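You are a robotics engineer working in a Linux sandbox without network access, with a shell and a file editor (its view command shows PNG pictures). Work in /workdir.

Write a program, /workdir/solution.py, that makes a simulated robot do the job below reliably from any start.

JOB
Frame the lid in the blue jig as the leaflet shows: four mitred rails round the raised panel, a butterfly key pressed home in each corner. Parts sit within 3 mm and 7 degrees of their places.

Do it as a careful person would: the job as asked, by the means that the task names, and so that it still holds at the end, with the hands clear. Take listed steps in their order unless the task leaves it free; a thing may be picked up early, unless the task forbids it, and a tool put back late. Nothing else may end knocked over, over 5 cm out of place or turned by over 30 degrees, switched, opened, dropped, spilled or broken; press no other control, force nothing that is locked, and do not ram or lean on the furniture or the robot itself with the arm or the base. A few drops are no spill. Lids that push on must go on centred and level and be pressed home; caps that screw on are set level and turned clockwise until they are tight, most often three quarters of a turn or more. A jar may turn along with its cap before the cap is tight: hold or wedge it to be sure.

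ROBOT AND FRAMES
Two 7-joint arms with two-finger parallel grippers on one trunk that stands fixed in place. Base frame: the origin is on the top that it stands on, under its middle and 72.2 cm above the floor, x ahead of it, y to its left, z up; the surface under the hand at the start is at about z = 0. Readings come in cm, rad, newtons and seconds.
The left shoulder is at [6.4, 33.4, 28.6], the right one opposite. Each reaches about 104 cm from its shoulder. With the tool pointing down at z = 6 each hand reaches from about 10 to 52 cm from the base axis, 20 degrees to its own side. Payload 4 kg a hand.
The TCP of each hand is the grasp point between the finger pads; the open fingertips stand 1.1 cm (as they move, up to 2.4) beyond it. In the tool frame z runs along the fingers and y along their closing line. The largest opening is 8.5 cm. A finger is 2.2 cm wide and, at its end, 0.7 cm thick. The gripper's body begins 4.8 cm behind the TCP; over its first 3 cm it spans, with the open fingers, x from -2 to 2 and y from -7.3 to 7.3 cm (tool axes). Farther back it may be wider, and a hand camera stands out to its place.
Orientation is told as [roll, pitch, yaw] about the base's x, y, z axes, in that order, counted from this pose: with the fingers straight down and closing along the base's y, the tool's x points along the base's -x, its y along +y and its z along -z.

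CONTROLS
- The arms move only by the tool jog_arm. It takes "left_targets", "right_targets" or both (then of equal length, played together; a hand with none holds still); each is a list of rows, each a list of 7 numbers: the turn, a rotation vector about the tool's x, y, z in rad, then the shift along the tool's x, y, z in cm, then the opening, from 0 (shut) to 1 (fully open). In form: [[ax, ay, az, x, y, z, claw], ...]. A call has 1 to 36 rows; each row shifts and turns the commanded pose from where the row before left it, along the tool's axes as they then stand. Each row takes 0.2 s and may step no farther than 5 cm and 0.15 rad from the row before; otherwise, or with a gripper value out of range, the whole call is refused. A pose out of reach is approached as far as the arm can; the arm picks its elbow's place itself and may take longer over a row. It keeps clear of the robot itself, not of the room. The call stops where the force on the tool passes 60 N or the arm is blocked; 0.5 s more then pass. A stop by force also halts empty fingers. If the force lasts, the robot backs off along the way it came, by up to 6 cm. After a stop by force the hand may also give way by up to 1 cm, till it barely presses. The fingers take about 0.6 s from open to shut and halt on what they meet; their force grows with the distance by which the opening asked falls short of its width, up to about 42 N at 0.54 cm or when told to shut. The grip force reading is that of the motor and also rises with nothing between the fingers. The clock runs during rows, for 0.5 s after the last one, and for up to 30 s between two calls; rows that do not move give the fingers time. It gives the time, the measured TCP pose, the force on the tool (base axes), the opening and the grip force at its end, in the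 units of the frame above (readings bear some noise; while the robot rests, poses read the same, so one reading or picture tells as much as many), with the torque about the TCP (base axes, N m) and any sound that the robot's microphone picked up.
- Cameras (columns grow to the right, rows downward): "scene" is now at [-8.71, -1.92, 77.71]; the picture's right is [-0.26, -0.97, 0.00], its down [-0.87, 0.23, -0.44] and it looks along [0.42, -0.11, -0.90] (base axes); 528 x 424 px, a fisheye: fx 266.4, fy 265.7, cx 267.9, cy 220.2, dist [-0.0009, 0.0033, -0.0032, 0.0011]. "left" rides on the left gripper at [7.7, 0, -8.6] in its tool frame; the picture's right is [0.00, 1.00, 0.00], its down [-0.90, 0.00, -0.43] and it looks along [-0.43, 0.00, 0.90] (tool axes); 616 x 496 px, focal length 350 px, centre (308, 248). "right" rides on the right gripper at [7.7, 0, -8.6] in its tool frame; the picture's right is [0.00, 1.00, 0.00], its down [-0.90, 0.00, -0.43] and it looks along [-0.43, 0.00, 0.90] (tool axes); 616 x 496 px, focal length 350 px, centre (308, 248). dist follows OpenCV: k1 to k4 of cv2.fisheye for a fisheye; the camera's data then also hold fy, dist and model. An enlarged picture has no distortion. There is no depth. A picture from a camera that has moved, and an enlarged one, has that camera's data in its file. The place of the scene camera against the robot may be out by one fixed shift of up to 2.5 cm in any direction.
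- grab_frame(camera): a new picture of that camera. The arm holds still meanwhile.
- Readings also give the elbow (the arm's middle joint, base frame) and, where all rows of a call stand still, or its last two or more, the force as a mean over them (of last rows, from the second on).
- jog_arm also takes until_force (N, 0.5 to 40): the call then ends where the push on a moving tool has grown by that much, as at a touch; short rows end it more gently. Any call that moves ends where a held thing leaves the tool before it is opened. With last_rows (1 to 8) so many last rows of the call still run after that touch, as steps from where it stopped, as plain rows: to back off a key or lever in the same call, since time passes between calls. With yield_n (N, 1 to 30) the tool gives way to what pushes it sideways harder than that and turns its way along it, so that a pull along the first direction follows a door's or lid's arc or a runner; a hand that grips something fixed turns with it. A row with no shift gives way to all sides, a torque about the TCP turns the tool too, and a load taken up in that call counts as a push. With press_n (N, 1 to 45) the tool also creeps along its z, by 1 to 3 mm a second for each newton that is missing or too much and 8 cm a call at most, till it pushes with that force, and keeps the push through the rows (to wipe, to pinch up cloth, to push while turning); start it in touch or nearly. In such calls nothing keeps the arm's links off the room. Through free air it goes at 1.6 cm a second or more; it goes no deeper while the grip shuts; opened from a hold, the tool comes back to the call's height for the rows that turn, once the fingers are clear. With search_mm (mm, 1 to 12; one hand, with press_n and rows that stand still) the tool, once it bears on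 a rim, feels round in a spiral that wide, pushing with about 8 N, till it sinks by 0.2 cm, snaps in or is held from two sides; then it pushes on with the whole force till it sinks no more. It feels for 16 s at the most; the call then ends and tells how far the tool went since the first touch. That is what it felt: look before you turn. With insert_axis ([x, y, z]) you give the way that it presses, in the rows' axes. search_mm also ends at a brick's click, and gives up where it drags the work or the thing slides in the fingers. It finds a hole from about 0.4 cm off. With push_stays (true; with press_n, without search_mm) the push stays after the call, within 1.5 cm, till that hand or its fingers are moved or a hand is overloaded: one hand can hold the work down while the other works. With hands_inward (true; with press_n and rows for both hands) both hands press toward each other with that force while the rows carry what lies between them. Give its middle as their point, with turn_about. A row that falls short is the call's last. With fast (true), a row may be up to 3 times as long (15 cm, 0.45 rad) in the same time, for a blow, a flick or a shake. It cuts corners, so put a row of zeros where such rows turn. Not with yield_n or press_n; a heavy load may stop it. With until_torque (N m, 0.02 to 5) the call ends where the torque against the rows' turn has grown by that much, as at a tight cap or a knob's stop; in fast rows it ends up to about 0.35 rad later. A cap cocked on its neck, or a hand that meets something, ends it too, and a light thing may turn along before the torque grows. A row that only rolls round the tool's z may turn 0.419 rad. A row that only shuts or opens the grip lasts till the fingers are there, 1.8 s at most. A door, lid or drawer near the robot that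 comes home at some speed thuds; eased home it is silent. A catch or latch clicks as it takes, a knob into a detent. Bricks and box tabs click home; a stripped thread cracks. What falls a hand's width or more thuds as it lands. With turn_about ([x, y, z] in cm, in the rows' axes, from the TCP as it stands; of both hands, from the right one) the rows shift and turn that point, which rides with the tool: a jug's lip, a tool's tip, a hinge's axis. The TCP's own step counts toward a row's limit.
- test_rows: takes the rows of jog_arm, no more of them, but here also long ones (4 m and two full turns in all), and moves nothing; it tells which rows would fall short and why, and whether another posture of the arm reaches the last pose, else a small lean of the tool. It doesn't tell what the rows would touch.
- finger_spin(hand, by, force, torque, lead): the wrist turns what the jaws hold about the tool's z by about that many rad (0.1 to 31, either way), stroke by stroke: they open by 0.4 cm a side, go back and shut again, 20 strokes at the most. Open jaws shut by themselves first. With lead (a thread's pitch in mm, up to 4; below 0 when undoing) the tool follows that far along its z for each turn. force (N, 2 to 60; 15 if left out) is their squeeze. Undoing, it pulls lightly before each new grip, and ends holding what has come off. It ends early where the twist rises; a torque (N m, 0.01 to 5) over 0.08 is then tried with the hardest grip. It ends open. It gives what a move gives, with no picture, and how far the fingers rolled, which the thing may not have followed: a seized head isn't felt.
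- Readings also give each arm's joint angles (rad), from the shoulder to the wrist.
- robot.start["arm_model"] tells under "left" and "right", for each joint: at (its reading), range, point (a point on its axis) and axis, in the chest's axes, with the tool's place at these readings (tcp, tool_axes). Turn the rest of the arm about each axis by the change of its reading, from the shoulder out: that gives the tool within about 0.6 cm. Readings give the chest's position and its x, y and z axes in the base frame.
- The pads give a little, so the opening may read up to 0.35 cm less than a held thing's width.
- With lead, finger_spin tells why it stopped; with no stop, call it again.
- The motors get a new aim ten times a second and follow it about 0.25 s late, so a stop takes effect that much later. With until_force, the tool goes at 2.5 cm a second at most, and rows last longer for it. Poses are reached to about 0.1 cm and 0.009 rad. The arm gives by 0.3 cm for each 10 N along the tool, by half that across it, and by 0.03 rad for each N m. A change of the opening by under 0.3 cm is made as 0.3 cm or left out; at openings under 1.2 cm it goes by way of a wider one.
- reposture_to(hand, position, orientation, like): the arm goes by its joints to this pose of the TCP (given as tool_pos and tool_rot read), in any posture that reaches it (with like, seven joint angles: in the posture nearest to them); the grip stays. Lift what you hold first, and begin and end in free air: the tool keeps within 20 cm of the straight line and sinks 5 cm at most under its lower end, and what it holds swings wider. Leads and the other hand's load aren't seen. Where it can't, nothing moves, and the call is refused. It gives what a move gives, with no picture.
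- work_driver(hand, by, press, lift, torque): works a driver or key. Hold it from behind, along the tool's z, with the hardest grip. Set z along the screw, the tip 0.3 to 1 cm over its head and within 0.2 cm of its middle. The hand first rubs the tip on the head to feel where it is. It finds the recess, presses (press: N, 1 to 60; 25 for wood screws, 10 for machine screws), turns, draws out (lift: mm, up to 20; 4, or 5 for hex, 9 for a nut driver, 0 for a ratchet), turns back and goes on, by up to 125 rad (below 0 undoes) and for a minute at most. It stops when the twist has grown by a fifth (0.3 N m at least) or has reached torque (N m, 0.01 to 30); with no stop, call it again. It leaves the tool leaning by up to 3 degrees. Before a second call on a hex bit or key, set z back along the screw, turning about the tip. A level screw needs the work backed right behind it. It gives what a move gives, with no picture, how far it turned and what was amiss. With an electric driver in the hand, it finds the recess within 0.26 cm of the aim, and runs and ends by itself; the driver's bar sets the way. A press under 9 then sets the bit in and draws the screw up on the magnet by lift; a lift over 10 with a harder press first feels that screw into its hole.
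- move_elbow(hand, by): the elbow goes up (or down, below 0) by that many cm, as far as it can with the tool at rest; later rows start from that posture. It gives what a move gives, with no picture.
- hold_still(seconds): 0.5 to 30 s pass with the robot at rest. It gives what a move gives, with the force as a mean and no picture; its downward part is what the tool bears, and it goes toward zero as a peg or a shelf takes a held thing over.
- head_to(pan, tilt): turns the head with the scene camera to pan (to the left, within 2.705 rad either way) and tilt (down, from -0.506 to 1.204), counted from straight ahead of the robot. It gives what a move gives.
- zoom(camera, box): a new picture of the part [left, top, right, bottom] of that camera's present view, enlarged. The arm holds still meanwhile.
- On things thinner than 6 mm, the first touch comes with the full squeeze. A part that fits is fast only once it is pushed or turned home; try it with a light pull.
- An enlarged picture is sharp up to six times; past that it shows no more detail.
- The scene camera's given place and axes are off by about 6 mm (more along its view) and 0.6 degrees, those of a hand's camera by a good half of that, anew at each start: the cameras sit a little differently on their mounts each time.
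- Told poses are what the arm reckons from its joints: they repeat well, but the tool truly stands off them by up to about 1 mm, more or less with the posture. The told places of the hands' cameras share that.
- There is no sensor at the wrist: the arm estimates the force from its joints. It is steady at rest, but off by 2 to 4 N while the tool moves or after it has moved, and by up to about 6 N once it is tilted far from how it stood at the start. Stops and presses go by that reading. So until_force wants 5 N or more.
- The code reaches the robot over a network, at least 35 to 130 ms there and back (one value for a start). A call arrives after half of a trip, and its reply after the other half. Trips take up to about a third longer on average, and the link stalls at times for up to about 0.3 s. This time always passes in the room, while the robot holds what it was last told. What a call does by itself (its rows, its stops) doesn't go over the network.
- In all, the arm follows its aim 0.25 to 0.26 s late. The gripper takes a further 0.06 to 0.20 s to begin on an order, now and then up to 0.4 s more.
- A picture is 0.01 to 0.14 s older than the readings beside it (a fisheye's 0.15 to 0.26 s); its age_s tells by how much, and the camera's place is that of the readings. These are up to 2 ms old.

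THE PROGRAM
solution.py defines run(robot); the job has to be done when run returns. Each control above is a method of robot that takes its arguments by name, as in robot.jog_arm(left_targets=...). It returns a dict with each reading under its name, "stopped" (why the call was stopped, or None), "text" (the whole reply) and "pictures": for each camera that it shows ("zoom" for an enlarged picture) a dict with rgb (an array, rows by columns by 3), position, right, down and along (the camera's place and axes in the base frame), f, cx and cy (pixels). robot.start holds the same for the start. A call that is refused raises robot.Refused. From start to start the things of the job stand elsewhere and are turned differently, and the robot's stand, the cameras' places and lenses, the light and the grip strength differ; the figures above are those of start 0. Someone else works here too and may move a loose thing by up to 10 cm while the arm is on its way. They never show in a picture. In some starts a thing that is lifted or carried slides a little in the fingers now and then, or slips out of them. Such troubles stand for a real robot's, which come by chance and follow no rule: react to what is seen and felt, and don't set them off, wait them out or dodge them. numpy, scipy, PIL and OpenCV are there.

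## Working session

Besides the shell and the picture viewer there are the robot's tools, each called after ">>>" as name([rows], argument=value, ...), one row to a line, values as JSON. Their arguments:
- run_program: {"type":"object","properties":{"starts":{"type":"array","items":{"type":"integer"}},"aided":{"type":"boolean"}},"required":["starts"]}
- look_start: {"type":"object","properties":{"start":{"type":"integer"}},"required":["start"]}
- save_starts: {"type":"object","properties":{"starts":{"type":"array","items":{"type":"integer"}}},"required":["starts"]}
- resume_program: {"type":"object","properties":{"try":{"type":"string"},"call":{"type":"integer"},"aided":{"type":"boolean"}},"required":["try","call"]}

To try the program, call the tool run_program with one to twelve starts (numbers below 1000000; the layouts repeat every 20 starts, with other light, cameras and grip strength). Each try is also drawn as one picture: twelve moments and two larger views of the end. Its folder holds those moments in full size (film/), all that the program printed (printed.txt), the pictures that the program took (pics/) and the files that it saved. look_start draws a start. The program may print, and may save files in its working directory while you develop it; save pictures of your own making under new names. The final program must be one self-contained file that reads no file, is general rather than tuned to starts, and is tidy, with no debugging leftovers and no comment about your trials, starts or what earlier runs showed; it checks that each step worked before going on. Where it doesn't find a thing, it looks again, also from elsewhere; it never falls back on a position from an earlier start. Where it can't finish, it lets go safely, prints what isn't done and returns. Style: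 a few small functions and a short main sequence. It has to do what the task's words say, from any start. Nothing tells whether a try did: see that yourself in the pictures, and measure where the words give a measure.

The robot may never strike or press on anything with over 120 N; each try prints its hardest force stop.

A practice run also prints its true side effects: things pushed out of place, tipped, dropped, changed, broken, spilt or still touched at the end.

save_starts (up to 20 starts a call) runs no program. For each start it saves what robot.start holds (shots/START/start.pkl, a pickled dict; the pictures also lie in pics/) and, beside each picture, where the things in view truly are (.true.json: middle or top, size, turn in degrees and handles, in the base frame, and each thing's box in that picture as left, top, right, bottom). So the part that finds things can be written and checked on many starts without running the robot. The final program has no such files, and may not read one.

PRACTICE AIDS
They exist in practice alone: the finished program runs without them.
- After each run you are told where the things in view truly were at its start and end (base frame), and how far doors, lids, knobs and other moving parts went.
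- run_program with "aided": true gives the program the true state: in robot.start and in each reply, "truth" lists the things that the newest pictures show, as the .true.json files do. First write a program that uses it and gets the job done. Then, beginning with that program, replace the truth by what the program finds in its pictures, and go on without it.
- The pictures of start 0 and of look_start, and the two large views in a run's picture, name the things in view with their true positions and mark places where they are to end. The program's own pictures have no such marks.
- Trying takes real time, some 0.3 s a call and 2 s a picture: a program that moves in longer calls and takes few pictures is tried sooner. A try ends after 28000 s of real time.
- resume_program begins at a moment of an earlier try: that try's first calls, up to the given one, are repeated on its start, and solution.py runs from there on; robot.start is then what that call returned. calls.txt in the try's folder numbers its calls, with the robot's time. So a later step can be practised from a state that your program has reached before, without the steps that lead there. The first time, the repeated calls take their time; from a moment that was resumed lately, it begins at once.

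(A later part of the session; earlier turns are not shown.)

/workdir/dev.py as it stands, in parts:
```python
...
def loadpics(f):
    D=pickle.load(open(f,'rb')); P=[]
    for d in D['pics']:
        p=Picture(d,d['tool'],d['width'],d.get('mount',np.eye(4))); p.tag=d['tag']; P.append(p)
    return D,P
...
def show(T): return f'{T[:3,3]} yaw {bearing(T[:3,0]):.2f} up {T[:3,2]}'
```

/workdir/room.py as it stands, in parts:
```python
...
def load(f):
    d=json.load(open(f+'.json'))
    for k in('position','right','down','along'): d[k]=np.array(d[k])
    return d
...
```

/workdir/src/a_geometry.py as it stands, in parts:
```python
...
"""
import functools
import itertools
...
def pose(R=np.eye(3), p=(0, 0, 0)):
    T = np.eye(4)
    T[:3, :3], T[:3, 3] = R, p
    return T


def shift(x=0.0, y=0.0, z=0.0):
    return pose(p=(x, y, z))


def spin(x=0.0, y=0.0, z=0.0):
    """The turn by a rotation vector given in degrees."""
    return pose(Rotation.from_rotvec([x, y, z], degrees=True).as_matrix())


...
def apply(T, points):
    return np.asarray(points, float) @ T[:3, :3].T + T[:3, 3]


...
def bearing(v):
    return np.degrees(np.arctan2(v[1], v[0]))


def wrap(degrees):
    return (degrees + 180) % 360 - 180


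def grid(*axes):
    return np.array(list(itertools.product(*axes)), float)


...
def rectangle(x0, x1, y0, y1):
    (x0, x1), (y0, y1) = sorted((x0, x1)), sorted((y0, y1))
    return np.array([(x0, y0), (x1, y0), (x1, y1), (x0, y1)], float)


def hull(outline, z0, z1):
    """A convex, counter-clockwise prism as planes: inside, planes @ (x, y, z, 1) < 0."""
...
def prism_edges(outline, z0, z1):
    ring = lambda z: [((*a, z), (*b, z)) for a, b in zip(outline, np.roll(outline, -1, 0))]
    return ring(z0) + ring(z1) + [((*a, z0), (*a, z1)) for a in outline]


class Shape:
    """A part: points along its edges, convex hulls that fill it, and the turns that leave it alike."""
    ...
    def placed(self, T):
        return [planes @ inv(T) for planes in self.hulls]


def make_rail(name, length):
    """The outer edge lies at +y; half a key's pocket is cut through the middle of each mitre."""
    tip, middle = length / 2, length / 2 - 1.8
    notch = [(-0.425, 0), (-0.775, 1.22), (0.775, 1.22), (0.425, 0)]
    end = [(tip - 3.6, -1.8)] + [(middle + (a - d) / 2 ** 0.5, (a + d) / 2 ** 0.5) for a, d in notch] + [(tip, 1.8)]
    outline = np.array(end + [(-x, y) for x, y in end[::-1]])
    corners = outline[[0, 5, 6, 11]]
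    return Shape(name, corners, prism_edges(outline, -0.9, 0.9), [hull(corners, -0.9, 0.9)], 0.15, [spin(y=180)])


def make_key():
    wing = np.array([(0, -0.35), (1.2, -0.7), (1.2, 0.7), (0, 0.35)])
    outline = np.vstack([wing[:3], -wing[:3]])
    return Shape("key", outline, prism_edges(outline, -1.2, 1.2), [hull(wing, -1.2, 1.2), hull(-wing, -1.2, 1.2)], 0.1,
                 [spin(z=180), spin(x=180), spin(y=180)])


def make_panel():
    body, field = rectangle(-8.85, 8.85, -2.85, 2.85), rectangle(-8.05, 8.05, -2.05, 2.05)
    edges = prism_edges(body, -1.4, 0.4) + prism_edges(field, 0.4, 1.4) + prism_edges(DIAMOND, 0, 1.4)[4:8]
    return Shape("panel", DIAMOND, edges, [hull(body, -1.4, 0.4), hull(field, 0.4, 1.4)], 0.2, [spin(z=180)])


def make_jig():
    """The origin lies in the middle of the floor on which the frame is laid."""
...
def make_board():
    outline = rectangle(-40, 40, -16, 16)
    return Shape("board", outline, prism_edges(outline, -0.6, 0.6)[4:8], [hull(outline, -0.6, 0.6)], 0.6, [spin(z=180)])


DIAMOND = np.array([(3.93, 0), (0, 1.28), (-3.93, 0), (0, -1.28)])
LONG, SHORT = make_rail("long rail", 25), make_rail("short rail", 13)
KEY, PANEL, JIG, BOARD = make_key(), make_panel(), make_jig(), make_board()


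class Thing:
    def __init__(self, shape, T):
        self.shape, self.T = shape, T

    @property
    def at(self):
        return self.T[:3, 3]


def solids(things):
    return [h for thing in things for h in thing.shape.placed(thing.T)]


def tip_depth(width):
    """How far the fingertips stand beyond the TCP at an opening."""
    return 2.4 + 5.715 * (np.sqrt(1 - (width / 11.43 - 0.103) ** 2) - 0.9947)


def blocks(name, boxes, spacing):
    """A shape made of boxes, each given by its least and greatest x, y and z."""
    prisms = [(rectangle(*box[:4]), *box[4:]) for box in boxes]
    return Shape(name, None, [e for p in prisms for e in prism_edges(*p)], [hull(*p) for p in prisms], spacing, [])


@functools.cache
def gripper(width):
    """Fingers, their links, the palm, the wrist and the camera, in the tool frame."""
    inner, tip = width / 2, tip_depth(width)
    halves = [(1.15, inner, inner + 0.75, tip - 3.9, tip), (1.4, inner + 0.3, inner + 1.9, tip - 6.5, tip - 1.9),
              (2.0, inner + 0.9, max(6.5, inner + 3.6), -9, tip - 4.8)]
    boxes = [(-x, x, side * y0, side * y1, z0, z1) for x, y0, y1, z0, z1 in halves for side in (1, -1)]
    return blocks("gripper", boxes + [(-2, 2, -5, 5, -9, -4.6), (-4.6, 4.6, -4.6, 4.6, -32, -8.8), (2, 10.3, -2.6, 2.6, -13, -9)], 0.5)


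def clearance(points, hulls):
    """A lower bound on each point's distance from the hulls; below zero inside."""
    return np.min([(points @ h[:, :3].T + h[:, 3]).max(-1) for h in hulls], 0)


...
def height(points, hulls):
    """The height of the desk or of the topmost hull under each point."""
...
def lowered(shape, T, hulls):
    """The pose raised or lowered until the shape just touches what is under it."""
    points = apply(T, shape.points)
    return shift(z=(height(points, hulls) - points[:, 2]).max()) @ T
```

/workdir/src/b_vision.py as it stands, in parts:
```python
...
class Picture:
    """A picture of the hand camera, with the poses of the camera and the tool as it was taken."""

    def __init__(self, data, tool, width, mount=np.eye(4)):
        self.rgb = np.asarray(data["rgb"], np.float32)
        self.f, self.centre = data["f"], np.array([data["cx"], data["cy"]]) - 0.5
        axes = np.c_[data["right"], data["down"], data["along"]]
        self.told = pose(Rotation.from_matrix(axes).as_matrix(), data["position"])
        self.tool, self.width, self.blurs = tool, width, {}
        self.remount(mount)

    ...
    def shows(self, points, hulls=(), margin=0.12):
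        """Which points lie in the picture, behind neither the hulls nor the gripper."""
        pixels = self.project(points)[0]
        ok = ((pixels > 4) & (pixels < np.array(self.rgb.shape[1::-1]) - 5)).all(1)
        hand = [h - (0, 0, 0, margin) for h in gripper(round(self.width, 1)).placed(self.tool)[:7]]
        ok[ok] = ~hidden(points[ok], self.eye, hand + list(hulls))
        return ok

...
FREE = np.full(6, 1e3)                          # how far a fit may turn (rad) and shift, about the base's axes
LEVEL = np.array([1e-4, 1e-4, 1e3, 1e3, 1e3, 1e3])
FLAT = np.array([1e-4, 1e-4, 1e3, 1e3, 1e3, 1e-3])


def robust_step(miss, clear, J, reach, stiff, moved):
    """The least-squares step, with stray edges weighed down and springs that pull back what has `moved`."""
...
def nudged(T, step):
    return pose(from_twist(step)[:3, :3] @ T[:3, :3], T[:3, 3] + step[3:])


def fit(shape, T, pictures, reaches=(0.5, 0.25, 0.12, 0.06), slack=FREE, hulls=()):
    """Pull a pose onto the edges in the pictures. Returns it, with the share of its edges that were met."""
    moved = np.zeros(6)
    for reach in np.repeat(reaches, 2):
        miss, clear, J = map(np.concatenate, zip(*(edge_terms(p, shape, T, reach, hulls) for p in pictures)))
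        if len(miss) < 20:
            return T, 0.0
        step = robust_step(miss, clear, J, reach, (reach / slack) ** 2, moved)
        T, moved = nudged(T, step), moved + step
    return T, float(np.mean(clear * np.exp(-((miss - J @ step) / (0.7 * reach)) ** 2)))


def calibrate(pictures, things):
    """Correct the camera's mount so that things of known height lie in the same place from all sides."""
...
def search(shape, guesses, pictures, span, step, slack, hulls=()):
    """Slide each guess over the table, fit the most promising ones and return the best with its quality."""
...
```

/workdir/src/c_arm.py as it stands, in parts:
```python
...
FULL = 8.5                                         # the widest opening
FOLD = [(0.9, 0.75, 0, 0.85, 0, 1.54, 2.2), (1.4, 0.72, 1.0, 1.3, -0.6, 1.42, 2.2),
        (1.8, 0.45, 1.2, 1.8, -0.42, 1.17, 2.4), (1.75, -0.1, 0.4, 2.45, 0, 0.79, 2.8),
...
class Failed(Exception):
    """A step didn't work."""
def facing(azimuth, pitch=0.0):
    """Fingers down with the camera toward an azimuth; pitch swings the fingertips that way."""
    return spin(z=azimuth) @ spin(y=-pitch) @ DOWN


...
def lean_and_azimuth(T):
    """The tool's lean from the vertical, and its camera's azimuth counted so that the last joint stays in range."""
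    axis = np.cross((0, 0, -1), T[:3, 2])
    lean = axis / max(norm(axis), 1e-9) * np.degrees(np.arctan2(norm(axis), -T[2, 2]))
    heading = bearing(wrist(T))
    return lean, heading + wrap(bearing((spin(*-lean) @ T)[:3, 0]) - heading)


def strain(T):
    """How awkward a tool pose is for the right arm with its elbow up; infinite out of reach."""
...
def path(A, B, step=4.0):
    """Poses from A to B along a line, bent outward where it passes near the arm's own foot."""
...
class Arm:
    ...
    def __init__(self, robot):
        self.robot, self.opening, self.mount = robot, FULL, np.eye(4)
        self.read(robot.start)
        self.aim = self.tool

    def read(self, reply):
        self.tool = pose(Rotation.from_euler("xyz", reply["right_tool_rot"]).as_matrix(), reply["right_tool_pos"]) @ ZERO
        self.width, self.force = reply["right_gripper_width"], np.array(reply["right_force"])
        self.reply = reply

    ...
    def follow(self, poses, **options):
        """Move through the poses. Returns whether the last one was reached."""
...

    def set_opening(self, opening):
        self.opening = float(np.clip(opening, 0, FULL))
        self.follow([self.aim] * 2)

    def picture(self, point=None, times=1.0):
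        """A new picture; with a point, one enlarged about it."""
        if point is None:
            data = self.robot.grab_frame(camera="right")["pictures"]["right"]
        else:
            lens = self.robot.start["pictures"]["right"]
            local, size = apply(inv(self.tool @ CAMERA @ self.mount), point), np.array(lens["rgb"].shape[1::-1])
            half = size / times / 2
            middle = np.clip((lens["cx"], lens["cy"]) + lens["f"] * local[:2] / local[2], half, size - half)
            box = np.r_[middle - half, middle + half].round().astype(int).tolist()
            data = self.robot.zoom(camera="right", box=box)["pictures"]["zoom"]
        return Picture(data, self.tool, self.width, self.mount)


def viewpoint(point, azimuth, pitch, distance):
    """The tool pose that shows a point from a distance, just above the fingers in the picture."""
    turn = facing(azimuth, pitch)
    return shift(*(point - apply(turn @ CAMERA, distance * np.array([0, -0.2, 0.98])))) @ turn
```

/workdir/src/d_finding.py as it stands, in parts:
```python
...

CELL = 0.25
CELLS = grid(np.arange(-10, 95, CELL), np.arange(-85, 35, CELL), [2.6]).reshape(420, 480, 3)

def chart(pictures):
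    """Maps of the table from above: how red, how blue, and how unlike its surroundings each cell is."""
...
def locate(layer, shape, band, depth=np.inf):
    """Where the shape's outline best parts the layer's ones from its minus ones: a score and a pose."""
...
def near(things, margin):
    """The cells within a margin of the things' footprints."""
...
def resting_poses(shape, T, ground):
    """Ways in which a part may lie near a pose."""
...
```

View /workdir/view/a.png

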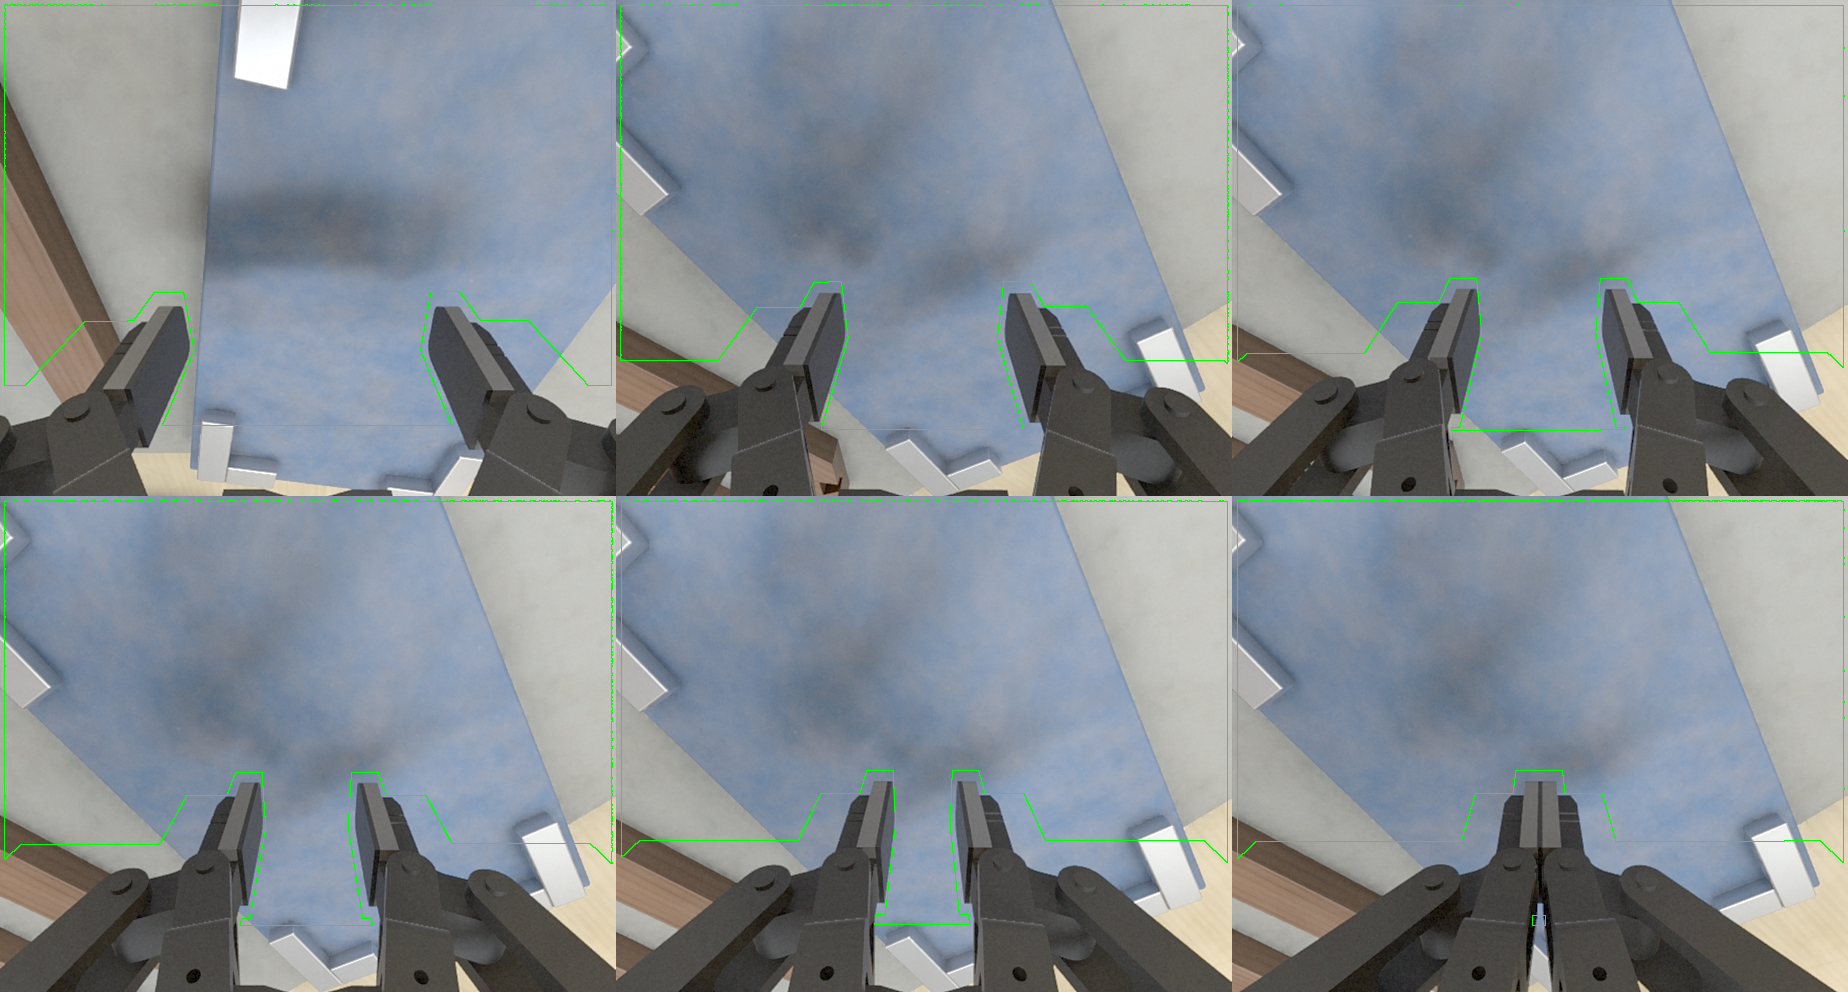

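```bash
cd /workdir && python - <<'E'
s=open('src/a_geometry.py').read()
s=s.replace("(-2, 2, -5, 5, -9, -4.6), (-4.6","(-2, 2, -5, 5, -9, -6.3), (-4.6")
s=s.replace('''DIAMOND = np.array''','''def make_outlines(name, outlines, z, spacing):
    """Flat outlines at a height, for fitting only."""
    edges = [e for outline in outlines for e in prism_edges(outline, z, z)[:len(outline)]]
    return Shape(name, None, edges, [], spacing, [])


DIAMOND = np.array''')
s=s.replace('''KEY, PANEL, JIG, BOARD = make_key(), make_panel(), make_jig(), make_board()
''','''KEY, PANEL, JIG, BOARD = make_key(), make_panel(), make_jig(), make_board()
BOWTIE = np.array([(0, -0.425), (1.22, -0.775), (1.22, 0.775)])
POCKET = make_outlines("pocket", [np.vstack([BOWTIE, -BOWTIE])], 0.6, 0.06)
OPENING = make_outlines("opening", [rectangle(-8.92, 8.92, -2.92, 2.92)], 0.4, 0.12)
LEAFLET = Shape("leaflet", None, prism_edges([(0, 0), (20, 0), (20, 27.5)], -21.5, 21.5),
                [hull([(0, 0), (20, 0), (20, 27.5)], -21.5, 21.5)], 1.5, [])
SLOTS = {LONG: [spin(z=a) @ shift(0, 4.7, 0.9) for a in (0, 180)],
         SHORT: [spin(z=a) @ shift(0, 10.7, 0.9) for a in (90, 270)],
         PANEL: [shift(z=1.4)],
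         KEY: [shift(10.7 * x, 4.7 * y, 1.2) @ spin(z=-45 * x * y) for x, y in grid((1, -1), (1, -1))]}
''')
s+='''

def gap(thing, others):
    """A lower bound on the thing's distance from the desk and from the others; below zero where they overlap."""
    points = apply(thing.T, thing.shape.points)
    least, low, high = points[:, 2].min(), points.min(0) - 2, points.max(0) + 2
    for other in others:
        theirs = apply(other.T, other.shape.points)
        if (theirs.max(0) > low).all() and (theirs.min(0) < high).all():
            least = min(least, clearance(points, solids([other])).min(), clearance(theirs, solids([thing])).min())
    return least
'''
open('src/a_geometry.py','w').write(s)

s=open('src/b_vision.py').read()
s=s.replace('''def fit(shape, T, pictures, reaches=(0.5, 0.25, 0.12, 0.06), slack=FREE, hulls=()):
    """Pull a pose onto the edges in the pictures. Returns it, with the share of its edges that were met."""
    moved = np.zeros(6)''','''def fit(shape, T, pictures, reaches=(0.5, 0.25, 0.12, 0.06), slack=FREE, hulls=(), axes=np.eye(4)):
    """Pull a pose onto the edges in the pictures. Returns it, with the share of its edges that were met."""
    moved, turn = np.zeros(6), np.kron(np.eye(2), axes[:3, :3])''')
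s=s.replace('''        step = robust_step(miss, clear, J, reach, (reach / slack) ** 2, moved)
        T, moved = nudged(T, step), moved + step
    return T, float(np.mean(clear * np.exp(-((miss - J @ step) / (0.7 * reach)) ** 2)))''','''        step = robust_step(miss, clear, J @ turn, reach, (reach / slack) ** 2, moved)
        T, moved = nudged(T, turn @ step), moved + step
    return T, float(np.mean(clear * np.exp(-((miss - J @ turn @ step) / (0.7 * reach)) ** 2)))''')
s=s.replace('''LEVEL = np.array([1e-4, 1e-4, 1e3, 1e3, 1e3, 1e3])
FLAT = np.array([1e-4, 1e-4, 1e3, 1e3, 1e3, 1e-3])
''','''FLAT = np.array([1e-4, 1e-4, 1e3, 1e3, 1e3, 1e-3])
HELD = np.array([1e-3, 1e3, 1e-3, 1e3, 0.05, 1e3])      # about the tool's axes
''')
open('src/b_vision.py','w').write(s)
E
cat src/d_finding.py | sed -n 1,200p | tail -32
```

```text
def near(things, margin):
    """The cells within a margin of the things' footprints."""
    mask = np.zeros(CELLS.shape[:2], np.uint8)
    for thing in things:
        cells = (apply(thing.T, thing.shape.points)[:, :2] - CELLS[0, 0, :2]) / CELL
        cv2.fillConvexPoly(mask, cv2.convexHull(cells[:, ::-1].round().astype(np.int32)), 1)
    return ndimage.distance_transform_edt(1 - mask) * CELL <= margin if things else mask > 0


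def resting_poses(shape, T, ground):
    """Ways in which a part may lie near a pose."""
    x, y = T[:2, 3]
    if shape is KEY:
        floors = np.unique(height(grid([x - 1, x, x + 1], [y - 1, y, y + 1], [0]), ground).round(1))
        stands = (shift(z=1.2), shift(z=0.7) @ spin(x=90), shift(z=1.2) @ spin(y=90))
        return [shift(x, y, z) @ spin(z=yaw) @ stand for z in floors for yaw in range(0, 180, 10) for stand in stands]
    leans = [(0, 0)] + [(a, b) for a, b in grid([-28, -14, 0, 14, 28], [-12, -6, 0, 6, 12]) if a or b]
    flat = shift(x, y) @ spin(z=bearing(T[:3, 0]))
    return [lowered(shape, flat @ spin(z=flip + yaw) @ spin(a, b), ground)
            for flip in ((0,) if shape is PANEL else (0, 180)) for yaw in (-5, 0, 5) for a, b in leans]


def identify(shape, T, pictures, ground):
    """The pose of a part near T, with the quality of its fit. A part that lies nearly level is taken as level."""
    T, quality = search(shape, resting_poses(shape, T, ground), pictures, 1.8, 0.12 if shape is KEY else 0.25, FREE, ground)
    axis = np.abs(T[2, :3]).argmax()
    lean = np.cross(T[:3, axis] * np.sign(T[2, axis]), (0, 0, 1))
    level = lowered(shape, nudged(T, np.r_[lean, 0, 0, 0]), ground)
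    if norm(lean) * norm(shape.half) < 0.3 and abs(level[2, 3] - T[2, 3]) < 0.4:
        return fit(shape, level, pictures, (0.25, 0.12, 0.07), FLAT, ground)
    return T, quality
```

```bash
cd /workdir && python - <<'E'
s=open('src/d_finding.py').read()
old=s[s.index("def identify"):]
new='''def stable(shape, T, ground):
    """Whether a level part is borne on all sides of its middle."""
    points = apply(T, shape.points)
    under = height(points, ground)
    angles = np.sort(bearing((points[under > under.max() - 0.05] - T[:3, 3]).T))
    return np.diff(angles, append=angles[0] + 360).max() < 180


def identify(shape, T, pictures, ground):
    """The part that lies near a pose. One that can lie level there and looks so is taken as level."""
    T, quality = search(shape, resting_poses(shape, T, ground), pictures, 2.4, 0.12 if shape is KEY else 0.25, FREE, ground)
    axis = np.abs(T[2, :3]).argmax()
    lean = np.cross(T[:3, axis] * np.sign(T[2, axis]), (0, 0, 1))
    level = lowered(shape, nudged(T, np.r_[lean / np.sinc(np.arcsin(norm(lean)) / np.pi), 0, 0, 0]), ground)
    level, level_quality = fit(shape, level, pictures, (0.4, 0.2, 0.1, 0.07), FLAT, ground)
    if level_quality > quality * (0.7 if stable(shape, level, ground) else 1):
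        return Thing(shape, level, level_quality)
    return Thing(shape, T, quality)


class Bench:
    """What is known of the table: the board, the jig, the parts seated in it and those that lie loose."""

    def __init__(self, arm):
        self.arm, self.seated, self.loose, self.surveys = arm, [], [], 0
        self.board = self.jig = None

    def fixed(self):
        return [self.board, self.jig] + [Thing(shape, self.jig.T @ SLOTS[shape][i]) for shape, i in self.seated]

    def room(self):
        """The leaflet, which leans behind the board, the robot's mast and the arm's foot."""
        return [Thing(TRUNK, np.eye(4))] + ([Thing(LEAFLET, self.board.T @ BEHIND_BOARD)] if self.board else [])

    def obstacles(self, but=None):
        return self.fixed() + self.room() + [thing for thing in self.loose if thing is not but]

    def free_slots(self, shape):
        return [i for i in range(len(SLOTS[shape])) if (shape, i) not in self.seated]

    def views(self, point, distance, pitch, count, times=1.0):
        """Pictures of a point from different sides."""
        pictures, used, start = [], [], lean_and_azimuth(self.arm.aim)[1]
        for _ in range(count):
            def cost(choice):
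                T = viewpoint(point, *choice, distance)
                again = sum(abs(wrap(choice[0] - azimuth)) < 85 for azimuth in used)
                return strain(T) + 0.03 * abs(choice[1] - pitch) + abs(lean_and_azimuth(T)[1] - start) / 200 + 9 * again
            for choice in sorted(grid(range(-180, 180, 15), range(-15, 45, 10)), key=cost)[:150]:
                T = viewpoint(point, *choice, distance)
                if cost(choice) < np.inf and self.arm.gap(T, self.room()) > 1.5 and self.arm.travel(T, self.room()):
                    pictures.append(self.arm.picture(point, times))
                    used.append(choice[0])
                    break
        return pictures

    def survey(self):
        """Look the table over, each time from other places, and note where everything is."""
        pictures, turn = [], (0, 30, -30, 15, -15)[self.surveys % 5]
        for x, y, azimuth in SURVEY[::-1] if self.arm.aim[1, 3] > -25 else SURVEY:
            self.arm.travel(shift(x, y, 28 + abs(turn) / 6) @ facing(azimuth + turn, 25), self.room())
            pictures.append(self.arm.picture())
        self.surveys += 1
        self.find_jig(pictures)
        self.find_parts(pictures)

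    def find_jig(self, pictures):
        blue = chart(pictures)[1]
        board = self.board or Thing(BOARD, shift(z=0.6) @ locate((blue - 0.1) * 20, BOARD, 1.5, 2.5)[1])
        grey = np.nanmedian(blue[near([board], 0)])
        T = shift(z=3.2) @ locate((blue - grey - 0.08) * 20, JIG, 1.5)[1]
        if self.jig and T[:3, 0] @ self.jig.T[:3, 0] < 0:
            T = T @ spin(z=180)
        guesses = [T @ spin(z=yaw) for yaw in range(-12, 13, 3)]
        jig = Thing(JIG, search(JIG, guesses, pictures, 1.5, 0.3, FLAT)[0])
        if not self.board:
            pictures += self.views(jig.at, 30, 5, 3)
            self.arm.mount = calibrate(pictures, [jig])
        T, quality = fit(JIG, jig.T, pictures, slack=FLAT)
        if quality < 0.3:
            raise Failed("the jig wasn't found")
        board.T = fit(BOARD, board.T @ spin(z=180 * (board.T[0, 1] < 0)), pictures, (1.5, 0.7, 0.3, 0.15), FLAT)[0]
        self.board, self.jig = board, Thing(JIG, T)

    def find_parts(self, pictures):
        (red, _, odd), ground, self.loose = chart(pictures), solids(self.fixed()), []
        showing = lambda T: [p for p in pictures if p.shows(T[None, :3, 3])[0]] or pictures
        free = ~near(self.room(), 2.5) & ~near(self.fixed()[2:], 0.3)
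        for shape in (LONG, SHORT, PANEL):
            for _ in self.free_slots(shape):
                score, T = locate(np.where(free, (red - 0.07) * 25, -1), shape, 1.0)
                if score > 0.5:
                    self.loose.append(identify(shape, T, showing(T), ground))
                    free &= ~near(self.loose, 0.4)
        odd = ndimage.gaussian_filter(np.nan_to_num(odd).clip(0, 0.3), 0.7 / CELL) * (free & ~near(self.loose, 1.2))
        peaks = (odd == ndimage.maximum_filter(odd, 9)) & (odd > 0.1)
        spots = [shift(*cell) for cell in CELLS[peaks][np.argsort(-odd[peaks])[:25]]]
        for key in sorted((identify(KEY, T, showing(T), ground) for T in spots), key=lambda key: -key.quality):
            if key.quality > 0.4 and all(norm(key.at - other.at) > 1.4 for other in self.loose):
                self.loose.append(key)

    def examine(self, part):
        """Measure a loose part from close by; one that is no longer there is forgotten."""
        small = part.shape is KEY
        pictures = self.views(part.at, 24, -15 if small else 5, 2, 2.5 if small else 1.0)
        self.loose.remove(part)
        if pictures:
            part = identify(part.shape, part.T, pictures, solids(self.fixed()))
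        if not pictures or part.quality < 0.33:
            raise Failed(f"no {part.shape.name} is where one was seen")
        self.loose.append(part)
        return part
'''
s=s.replace(old,new)
s=s.replace("CELL = 0.25\n","SURVEY = [(53, -43, -45), (36, -23, -45), (40, -27, 135), (25, -10, 135)]     # x, y and azimuth\nCELL = 0.25\n")
open('src/d_finding.py','w').write(s)

s=open('src/a_geometry.py').read()
s=s.replace('''    def __init__(self, shape, T):
        self.shape, self.T = shape, T
''','''    def __init__(self, shape, T, quality=1.0):
        self.shape, self.T, self.quality = shape, T, quality
''')
blk=s[s.index("def blocks"):s.index("@functools.cache")]
s=s.replace(blk,'').replace("def make_rail",blk+"def make_rail")
s=s.replace("SLOTS = {","""BEHIND_BOARD = shift(0, 17.5, -0.6) @ spin(z=90) @ spin(x=90)
TRUNK = blocks("trunk", [(-10.5, 2.5, -6.5, 6.5, 0, 70), (-1, 12.5, -40, -26.5, 0, 36)], 1.5)
SLOTS = {""")
open('src/a_geometry.py','w').write(s)

s=open('src/b_vision.py').read()
s=s.replace('''    def __init__(self, data, tool, width, mount=np.eye(4)):''','''    def __init__(self, data, tool, width, mount=np.eye(4), cover=()):''')
s=s.replace("self.tool, self.width, self.blurs = tool, width, {}","self.tool, self.width, self.cover, self.blurs = tool, width, list(cover), {}")
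s=s.replace('''        hand = [h - (0, 0, 0, margin) for h in gripper(round(self.width, 1)).placed(self.tool)[:7]]''','''        hand = [h - (0, 0, 0, margin) for h in gripper(round(self.width, 1)).placed(self.tool)[:7] + self.cover]''')
open('src/b_vision.py','w').write(s)

s=open('src/c_arm.py').read()
s=s.replace('''        self.robot, self.opening, self.mount = robot, FULL, np.eye(4)
''','''        self.robot, self.opening, self.mount = robot, FULL, np.eye(4)
        self.load = None                           # the part in the jaws, with its pose in the tool frame
''')
s=s.replace('''    def set_opening(self, opening):''','''    def held(self, T):
        """The load, as a list of no or one thing, with the tool at a pose."""
        return [Thing(self.load.shape, T @ self.load.T)] if self.load else []

    def gap(self, T, things):
        return min(gap(thing, things) for thing in [Thing(gripper(round(self.width, 1)), T)] + self.held(T))

    def travel(self, T, room):
        """Go up, across and down to a pose, as low as keeps the hand and its load clear of the room."""
        for floor in (SAFE, SAFE + 6, SAFE + 14):
            raised = lambda P: shift(z=max(0, floor - self.gap(P, []))) @ P
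            across = [raised(P) for P in path(raised(self.aim), raised(T))]
            if min(self.gap(P, room) for P in across) > 0.5:
                break
        return self.follow(path(self.aim, raised(self.aim), 2) + across + path(across[-1], T, 2))

    def set_opening(self, opening):''')
s=s.replace("return Picture(data, self.tool, self.width, self.mount)","return Picture(data, self.tool, self.width, self.mount, solids(self.held(self.tool)))")
s=s.replace("if point is None:","if times == 1:").replace('"""A new picture; with a point, one enlarged about it."""','"""A new picture, enlarged so many times about a point."""')
s=s.replace("FOLD = [","SAFE = 9.0                                         # the height above which nothing on the table is met\nFOLD = [")
open('src/c_arm.py','w').write(s)
E
cat > src/e_planning.py <<'E'


# ---------------------------------------------------------------- choosing a grip

Grip = collections.namedtuple("Grip", "cost tool width opening up across")     # tool: its pose in the part's frame
HOLD_HEIGHT = {PANEL: 0.55, KEY: 0.15}              # of the fingertips over a standing part's middle
BEST_OFFSET = {LONG: 4.5, PANEL: 1.5}               # toward the camera, so that it sees the part's end


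def grips(part, obstacles):
    """All ways of taking a part from above that leave the fingers room."""
    shape, up = part.shape, np.abs(part.T[2, :3]).argmax()
    z = np.eye(3)[up] * np.sign(part.T[2, up])
    level = HOLD_HEIGHT.get(shape, -0.5) if up == 2 else 0.25 - shape.half[up]
    offsets = (0, 0.4, -0.4, 0.8, -0.8, 1.2, -1.2) if shape is KEY else (0, 1, -1, 2, -2, -4)
    for across, side, offset, pitch in itertools.product(range(3), (1, -1), offsets, (0, 10, -10, 20, -20)):
        width = 4.1 if shape is PANEL and across == 1 else 2 * shape.half[across]
        if across == up or width > 6:
            continue
        y = np.eye(3)[across] * side
        tips = shift(BEST_OFFSET.get(shape, 0) + offset, 0, level + 1.1 * abs(np.sin(np.radians(pitch))))
        tool = pose(np.c_[np.cross(y, z), y, z]) @ tips @ facing(0, pitch) @ shift(z=-tip_depth(width))
        cost = strain(part.T @ tool) + (offset / offsets[1] / 2) ** 2 + (pitch / 10) ** 2 * (up == 2)
        for extra, penalty in ((1.6, 0), (1.0, 0.3), (0.6, 1.5)) if cost < np.inf else ():
            hands = (Thing(gripper(round(w, 1)), part.T @ tool) for w in (width + extra, width))
            if all(gap(hand, obstacles) > 0.1 for hand in hands):
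                yield Grip(cost + penalty, tool, width, width + extra, up, across)
                break


def parking_spots(bench, part):
    """A few places on the board with room all round, the nearest first."""
    spots = apply(bench.board.T, grid(np.arange(-36, 37, 3), np.arange(-12, 13, 3), [0]))
    room = clearance(spots + (0, 0, 1.8), solids(bench.obstacles(part)[1:])) - norm(part.shape.half[:2])
    return spots[np.argsort(norm(spots - part.at, axis=1) + 10 * (6 - room).clip(0))[:4]]


def goals(bench, part, grip, spots):
    """Where a grip can bring a part: into a slot, else onto its foot, else to a roomier place."""
    standing = grip.up == 2 and grip.across == (part.shape is not KEY)
    for i, alike in itertools.product(bench.free_slots(part.shape) if standing else (), part.shape.alike):
        goal = bench.jig.T @ SLOTS[part.shape][i] @ alike
        if (goal @ grip.tool)[2, 2] < 0:
            yield 0, goal, i
    pitch = np.degrees(np.arcsin(-np.sign(part.T[2, grip.up]) * grip.tool[grip.up, 0])) * -1
    turns = [(60, pitch)] + [(20, 62)] * (2 not in (grip.up, grip.across) and pitch < -15)
    for (cost, pitch), spot, azimuth in itertools.product(turns, spots, range(0, 360, 30)):
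        yield cost, shift(*spot[:2], 2.6) @ facing(azimuth, pitch) @ inv(pose(grip.tool[:3, :3])), None


def plan(bench, part):
    """The best grip on a part, the pose to bring it to, and the number of the slot if that is one."""
    obstacles, spots = bench.obstacles(part), parking_spots(bench, part)
    options = [(grip.cost + cost + strain(goal @ grip.tool), grip, goal, slot)
               for grip in sorted(grips(part, obstacles), key=lambda grip: grip.cost)[:60]
               for cost, goal, slot in goals(bench, part, grip, spots)]
    for cost, grip, goal, slot in sorted(options, key=lambda option: option[0]):
        if slot is None:
            goal = lowered(part.shape, goal, solids(bench.fixed()))
        hand = Thing(gripper(round(grip.width + 0.6, 1)), goal @ grip.tool)
        if cost < np.inf and gap(hand, obstacles if slot is None else bench.room()) > 0.15:
            return grip, goal, slot
    raise Failed(f"the {part.shape.name} can't be gripped where it lies")
E
sed -i 's/^import functools/import collections\nimport functools/' src/a_geometry.py
cat > t4.py <<'E'
from dev import *
class FakeArm: pass
for s in [int(a) for a in sys.argv[1:]]:
    D,P=loadpics(f'data/s{s}.pkl'); tr=D['truth']; S=[p for p in P if p.tag=='survey']
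    b=Bench(FakeArm()); b.views=lambda *a:[p for p in P if p.tag=='jig']
    t0=time.time(); b.find_jig(S); b.find_parts(S); print('==',s,round(time.time()-t0,1),show(b.jig.T))
    for shape in (LONG,SHORT,PANEL,KEY):
        for part in [t for t in b.loose if t.shape is shape]:
            t0=time.time(); d=min(norm(part.at-t['centre']) for t in tr)
            try:
                g,goal,slot=plan(b,part); out=f'cost {g.cost:.1f} open+{g.opening-g.width:.1f} up{g.up} ac{g.across} at {g.tool[:3,3].round(1)} lean {norm(lean_and_azimuth(part.T@g.tool)[0]):.0f} slot {slot} put {strain(goal@g.tool):.1f} {goal[:3,3].round(0)} lean {norm(lean_and_azimuth(goal@g.tool)[0]):.0f}'
                if slot is not None and shape is not KEY: b.seated.append((shape,slot))
            except Failed as e: out=str(e)
            print(f' {shape.name[:5]:5} {part.at.round(1)} q{part.quality:.2f} err {d:.1f} {out} {time.time()-t0:.1f}s')
            b.loose.remove(part)
E
(python t4.py 7 20 1 > view/o1.txt 2>&1 &  python t4.py 6 17 19 > view/o2.txt 2>&1; wait); cat view/o1.txt view/o2.txt
```

```text
== 7 82.0 [ 40.689 -24.568   3.197] yaw 134.90 up [-0.  0.  1.]
 long  [23.  -1.6  2.2] q0.69 err 0.1 cost 0.0 open+1.6 up2 ac1 at [-4.5 -0.   1.8] lean 2 slot 0 put 0.0 [ 37. -28.   4.] lean 0 0.4s
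 long  [26.3 -9.8  2.1] q0.56 err 0.1 cost 0.0 open+1.6 up2 ac1 at [-4.5 -0.   1.8] lean 0 slot 1 put 0.1 [ 44. -21.   4.] lean 0 0.3s
 short [11.9 -3.9  2.1] q0.65 err 0.1 cost 0.2 open+1.6 up2 ac1 at [ 0.  -0.   1.8] lean 0 slot 0 put 0.0 [ 48. -32.   4.] lean 0 0.4s
 short [17.1  9.7  1.5] q0.67 err 0.5 cost 3.0 open+1.6 up2 ac1 at [0.4 0.  2. ] lean 7 slot 1 put 0.0 [ 33. -17.   4.] lean 10 0.5s
 panel [ 51.4 -42.9   2.6] q0.45 err 0.2 cost 0.0 open+1.6 up2 ac1 at [1.5 0.  2.8] lean 0 slot 0 put 0.0 [ 41. -25.   5.] lean 0 0.7s
 key   [25.8 15.8  0.2] q0.73 err 10.8 the key can't be gripped where it lies 0.4s
 key   [56.9 19.2  0.8] q0.71 err 26.0 the key can't be gripped where it lies 0.4s
Traceback (most recent call last):
  File "/workdir/t4.py", line 11, in <module>
    g,goal,slot=plan(b,part); out=f'cost {g.cost:.1f} open+{g.opening-g.width:.1f} up{g.up} ac{g.across} at {g.tool[:3,3].round(1)} lean {norm(lean_and_azimuth(part.T@g.tool)[0]):.0f} slot {slot} put {strain(goal@g.tool):.1f} {goal[:3,3].round(0)} lean {norm(lean_and_azimuth(goal@g.tool)[0]):.0f}'
                ~~~~^^^^^^^^
  File "/workdir/src/e_planning.py", line 56, in plan
    for cost, goal, slot in goals(bench, part, grip, spots)]
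                            ~~~~~^^^^^^^^^^^^^^^^^^^^^^^^^^
  File "/workdir/src/e_planning.py", line 46, in goals
    turns = [(60, pitch)] + [(20, 62)] * (2 not in (grip.up, grip.across) and pitch < -15)
                            ~~~~~~~~~~~^~~~~~~~~~~~~~~~~~~~~~~~~~~~~~~~~~~~~~~~~~~~~~~~~~~
TypeError: can't multiply sequence by non-int of type 'numpy.bool'
== 6 96.6 [ 39.143 -22.795   3.195] yaw -134.11 up [-0.  0.  1.]
 long  [21.2 -4.6  2.1] q0.52 err 0.1 cost 0.0 open+1.6 up2 ac1 at [-4.5 -0.   1.8] lean 0 slot 0 put 0.0 [ 43. -26.   4.] lean 0 0.6s
 long  [26.3 -9.7  2.1] q0.57 err 0.1 cost 0.0 open+1.6 up2 ac1 at [-4.5 -0.   1.8] lean 0 slot 1 put 1.9 [ 36. -20.   4.] lean 0 0.2s
 short [11.8 -3.8  1.9] q0.81 err 0.2 cost 0.3 open+1.6 up2 ac1 at [ 0.  -0.   1.8] lean 0 slot 0 put 0.1 [ 47. -15.   4.] lean 0 0.4s
 short [21.3 12.1  1.8] q0.62 err 0.4 cost 5.7 open+1.6 up2 ac1 at [ 3.6 -0.   2. ] lean 11 slot 1 put 0.1 [ 32. -30.   4.] lean 10 0.4s
 panel [ 45.4 -51.    2.2] q0.58 err 0.1 cost 0.0 open+1.6 up2 ac1 at [1.5 0.  2.8] lean 9 slot 0 put 0.0 [ 39. -23.   5.] lean 0 0.2s
 key   [ 34.7 -16.3   1.7] q0.99 err 7.9 the key can't be gripped where it lies 1.5s
 key   [ 65.2 -41.3   2.4] q0.64 err 0.1 cost 0.0 open+1.6 up2 ac0 at [0.  0.  2.5] lean 0 slot 0 put 0.0 [ 35. -34.   4.] lean 0 1.0s
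 key   [ 60.  -53.4   2.4] q0.60 err 0.1 cost 0.0 open+1.6 up2 ac0 at [0.  0.  2.5] lean 0 slot 0 put 0.0 [ 35. -34.   4.] lean 0 0.7s
 key   [ 43.6 -30.3   2. ] q0.55 err 8.1 the key can't be gripped where it lies 2.2s
Traceback (most recent call last):
  File "/workdir/t4.py", line 11, in <module>
    g,goal,slot=plan(b,part); out=f'cost {g.cost:.1f} open+{g.opening-g.width:.1f} up{g.up} ac{g.across} at {g.tool[:3,3].round(1)} lean {norm(lean_and_azimuth(part.T@g.tool)[0]):.0f} slot {slot} put {strain(goal@g.tool):.1f} {goal[:3,3].round(0)} lean {norm(lean_and_azimuth(goal@g.tool)[0]):.0f}'
                ~~~~^^^^^^^^
  File "/workdir/src/e_planning.py", line 56, in plan
    for cost, goal, slot in goals(bench, part, grip, spots)]
                            ~~~~~^^^^^^^^^^^^^^^^^^^^^^^^^^
  File "/workdir/src/e_planning.py", line 46, in goals
    turns = [(60, pitch)] + [(20, 62)] * (2 not in (grip.up, grip.across) and pitch < -15)
                            ~~~~~~~~~~~^~~~~~~~~~~~~~~~~~~~~~~~~~~~~~~~~~~~~~~~~~~~~~~~~~~
TypeError: can't multiply sequence by non-int of type 'numpy.bool'
```

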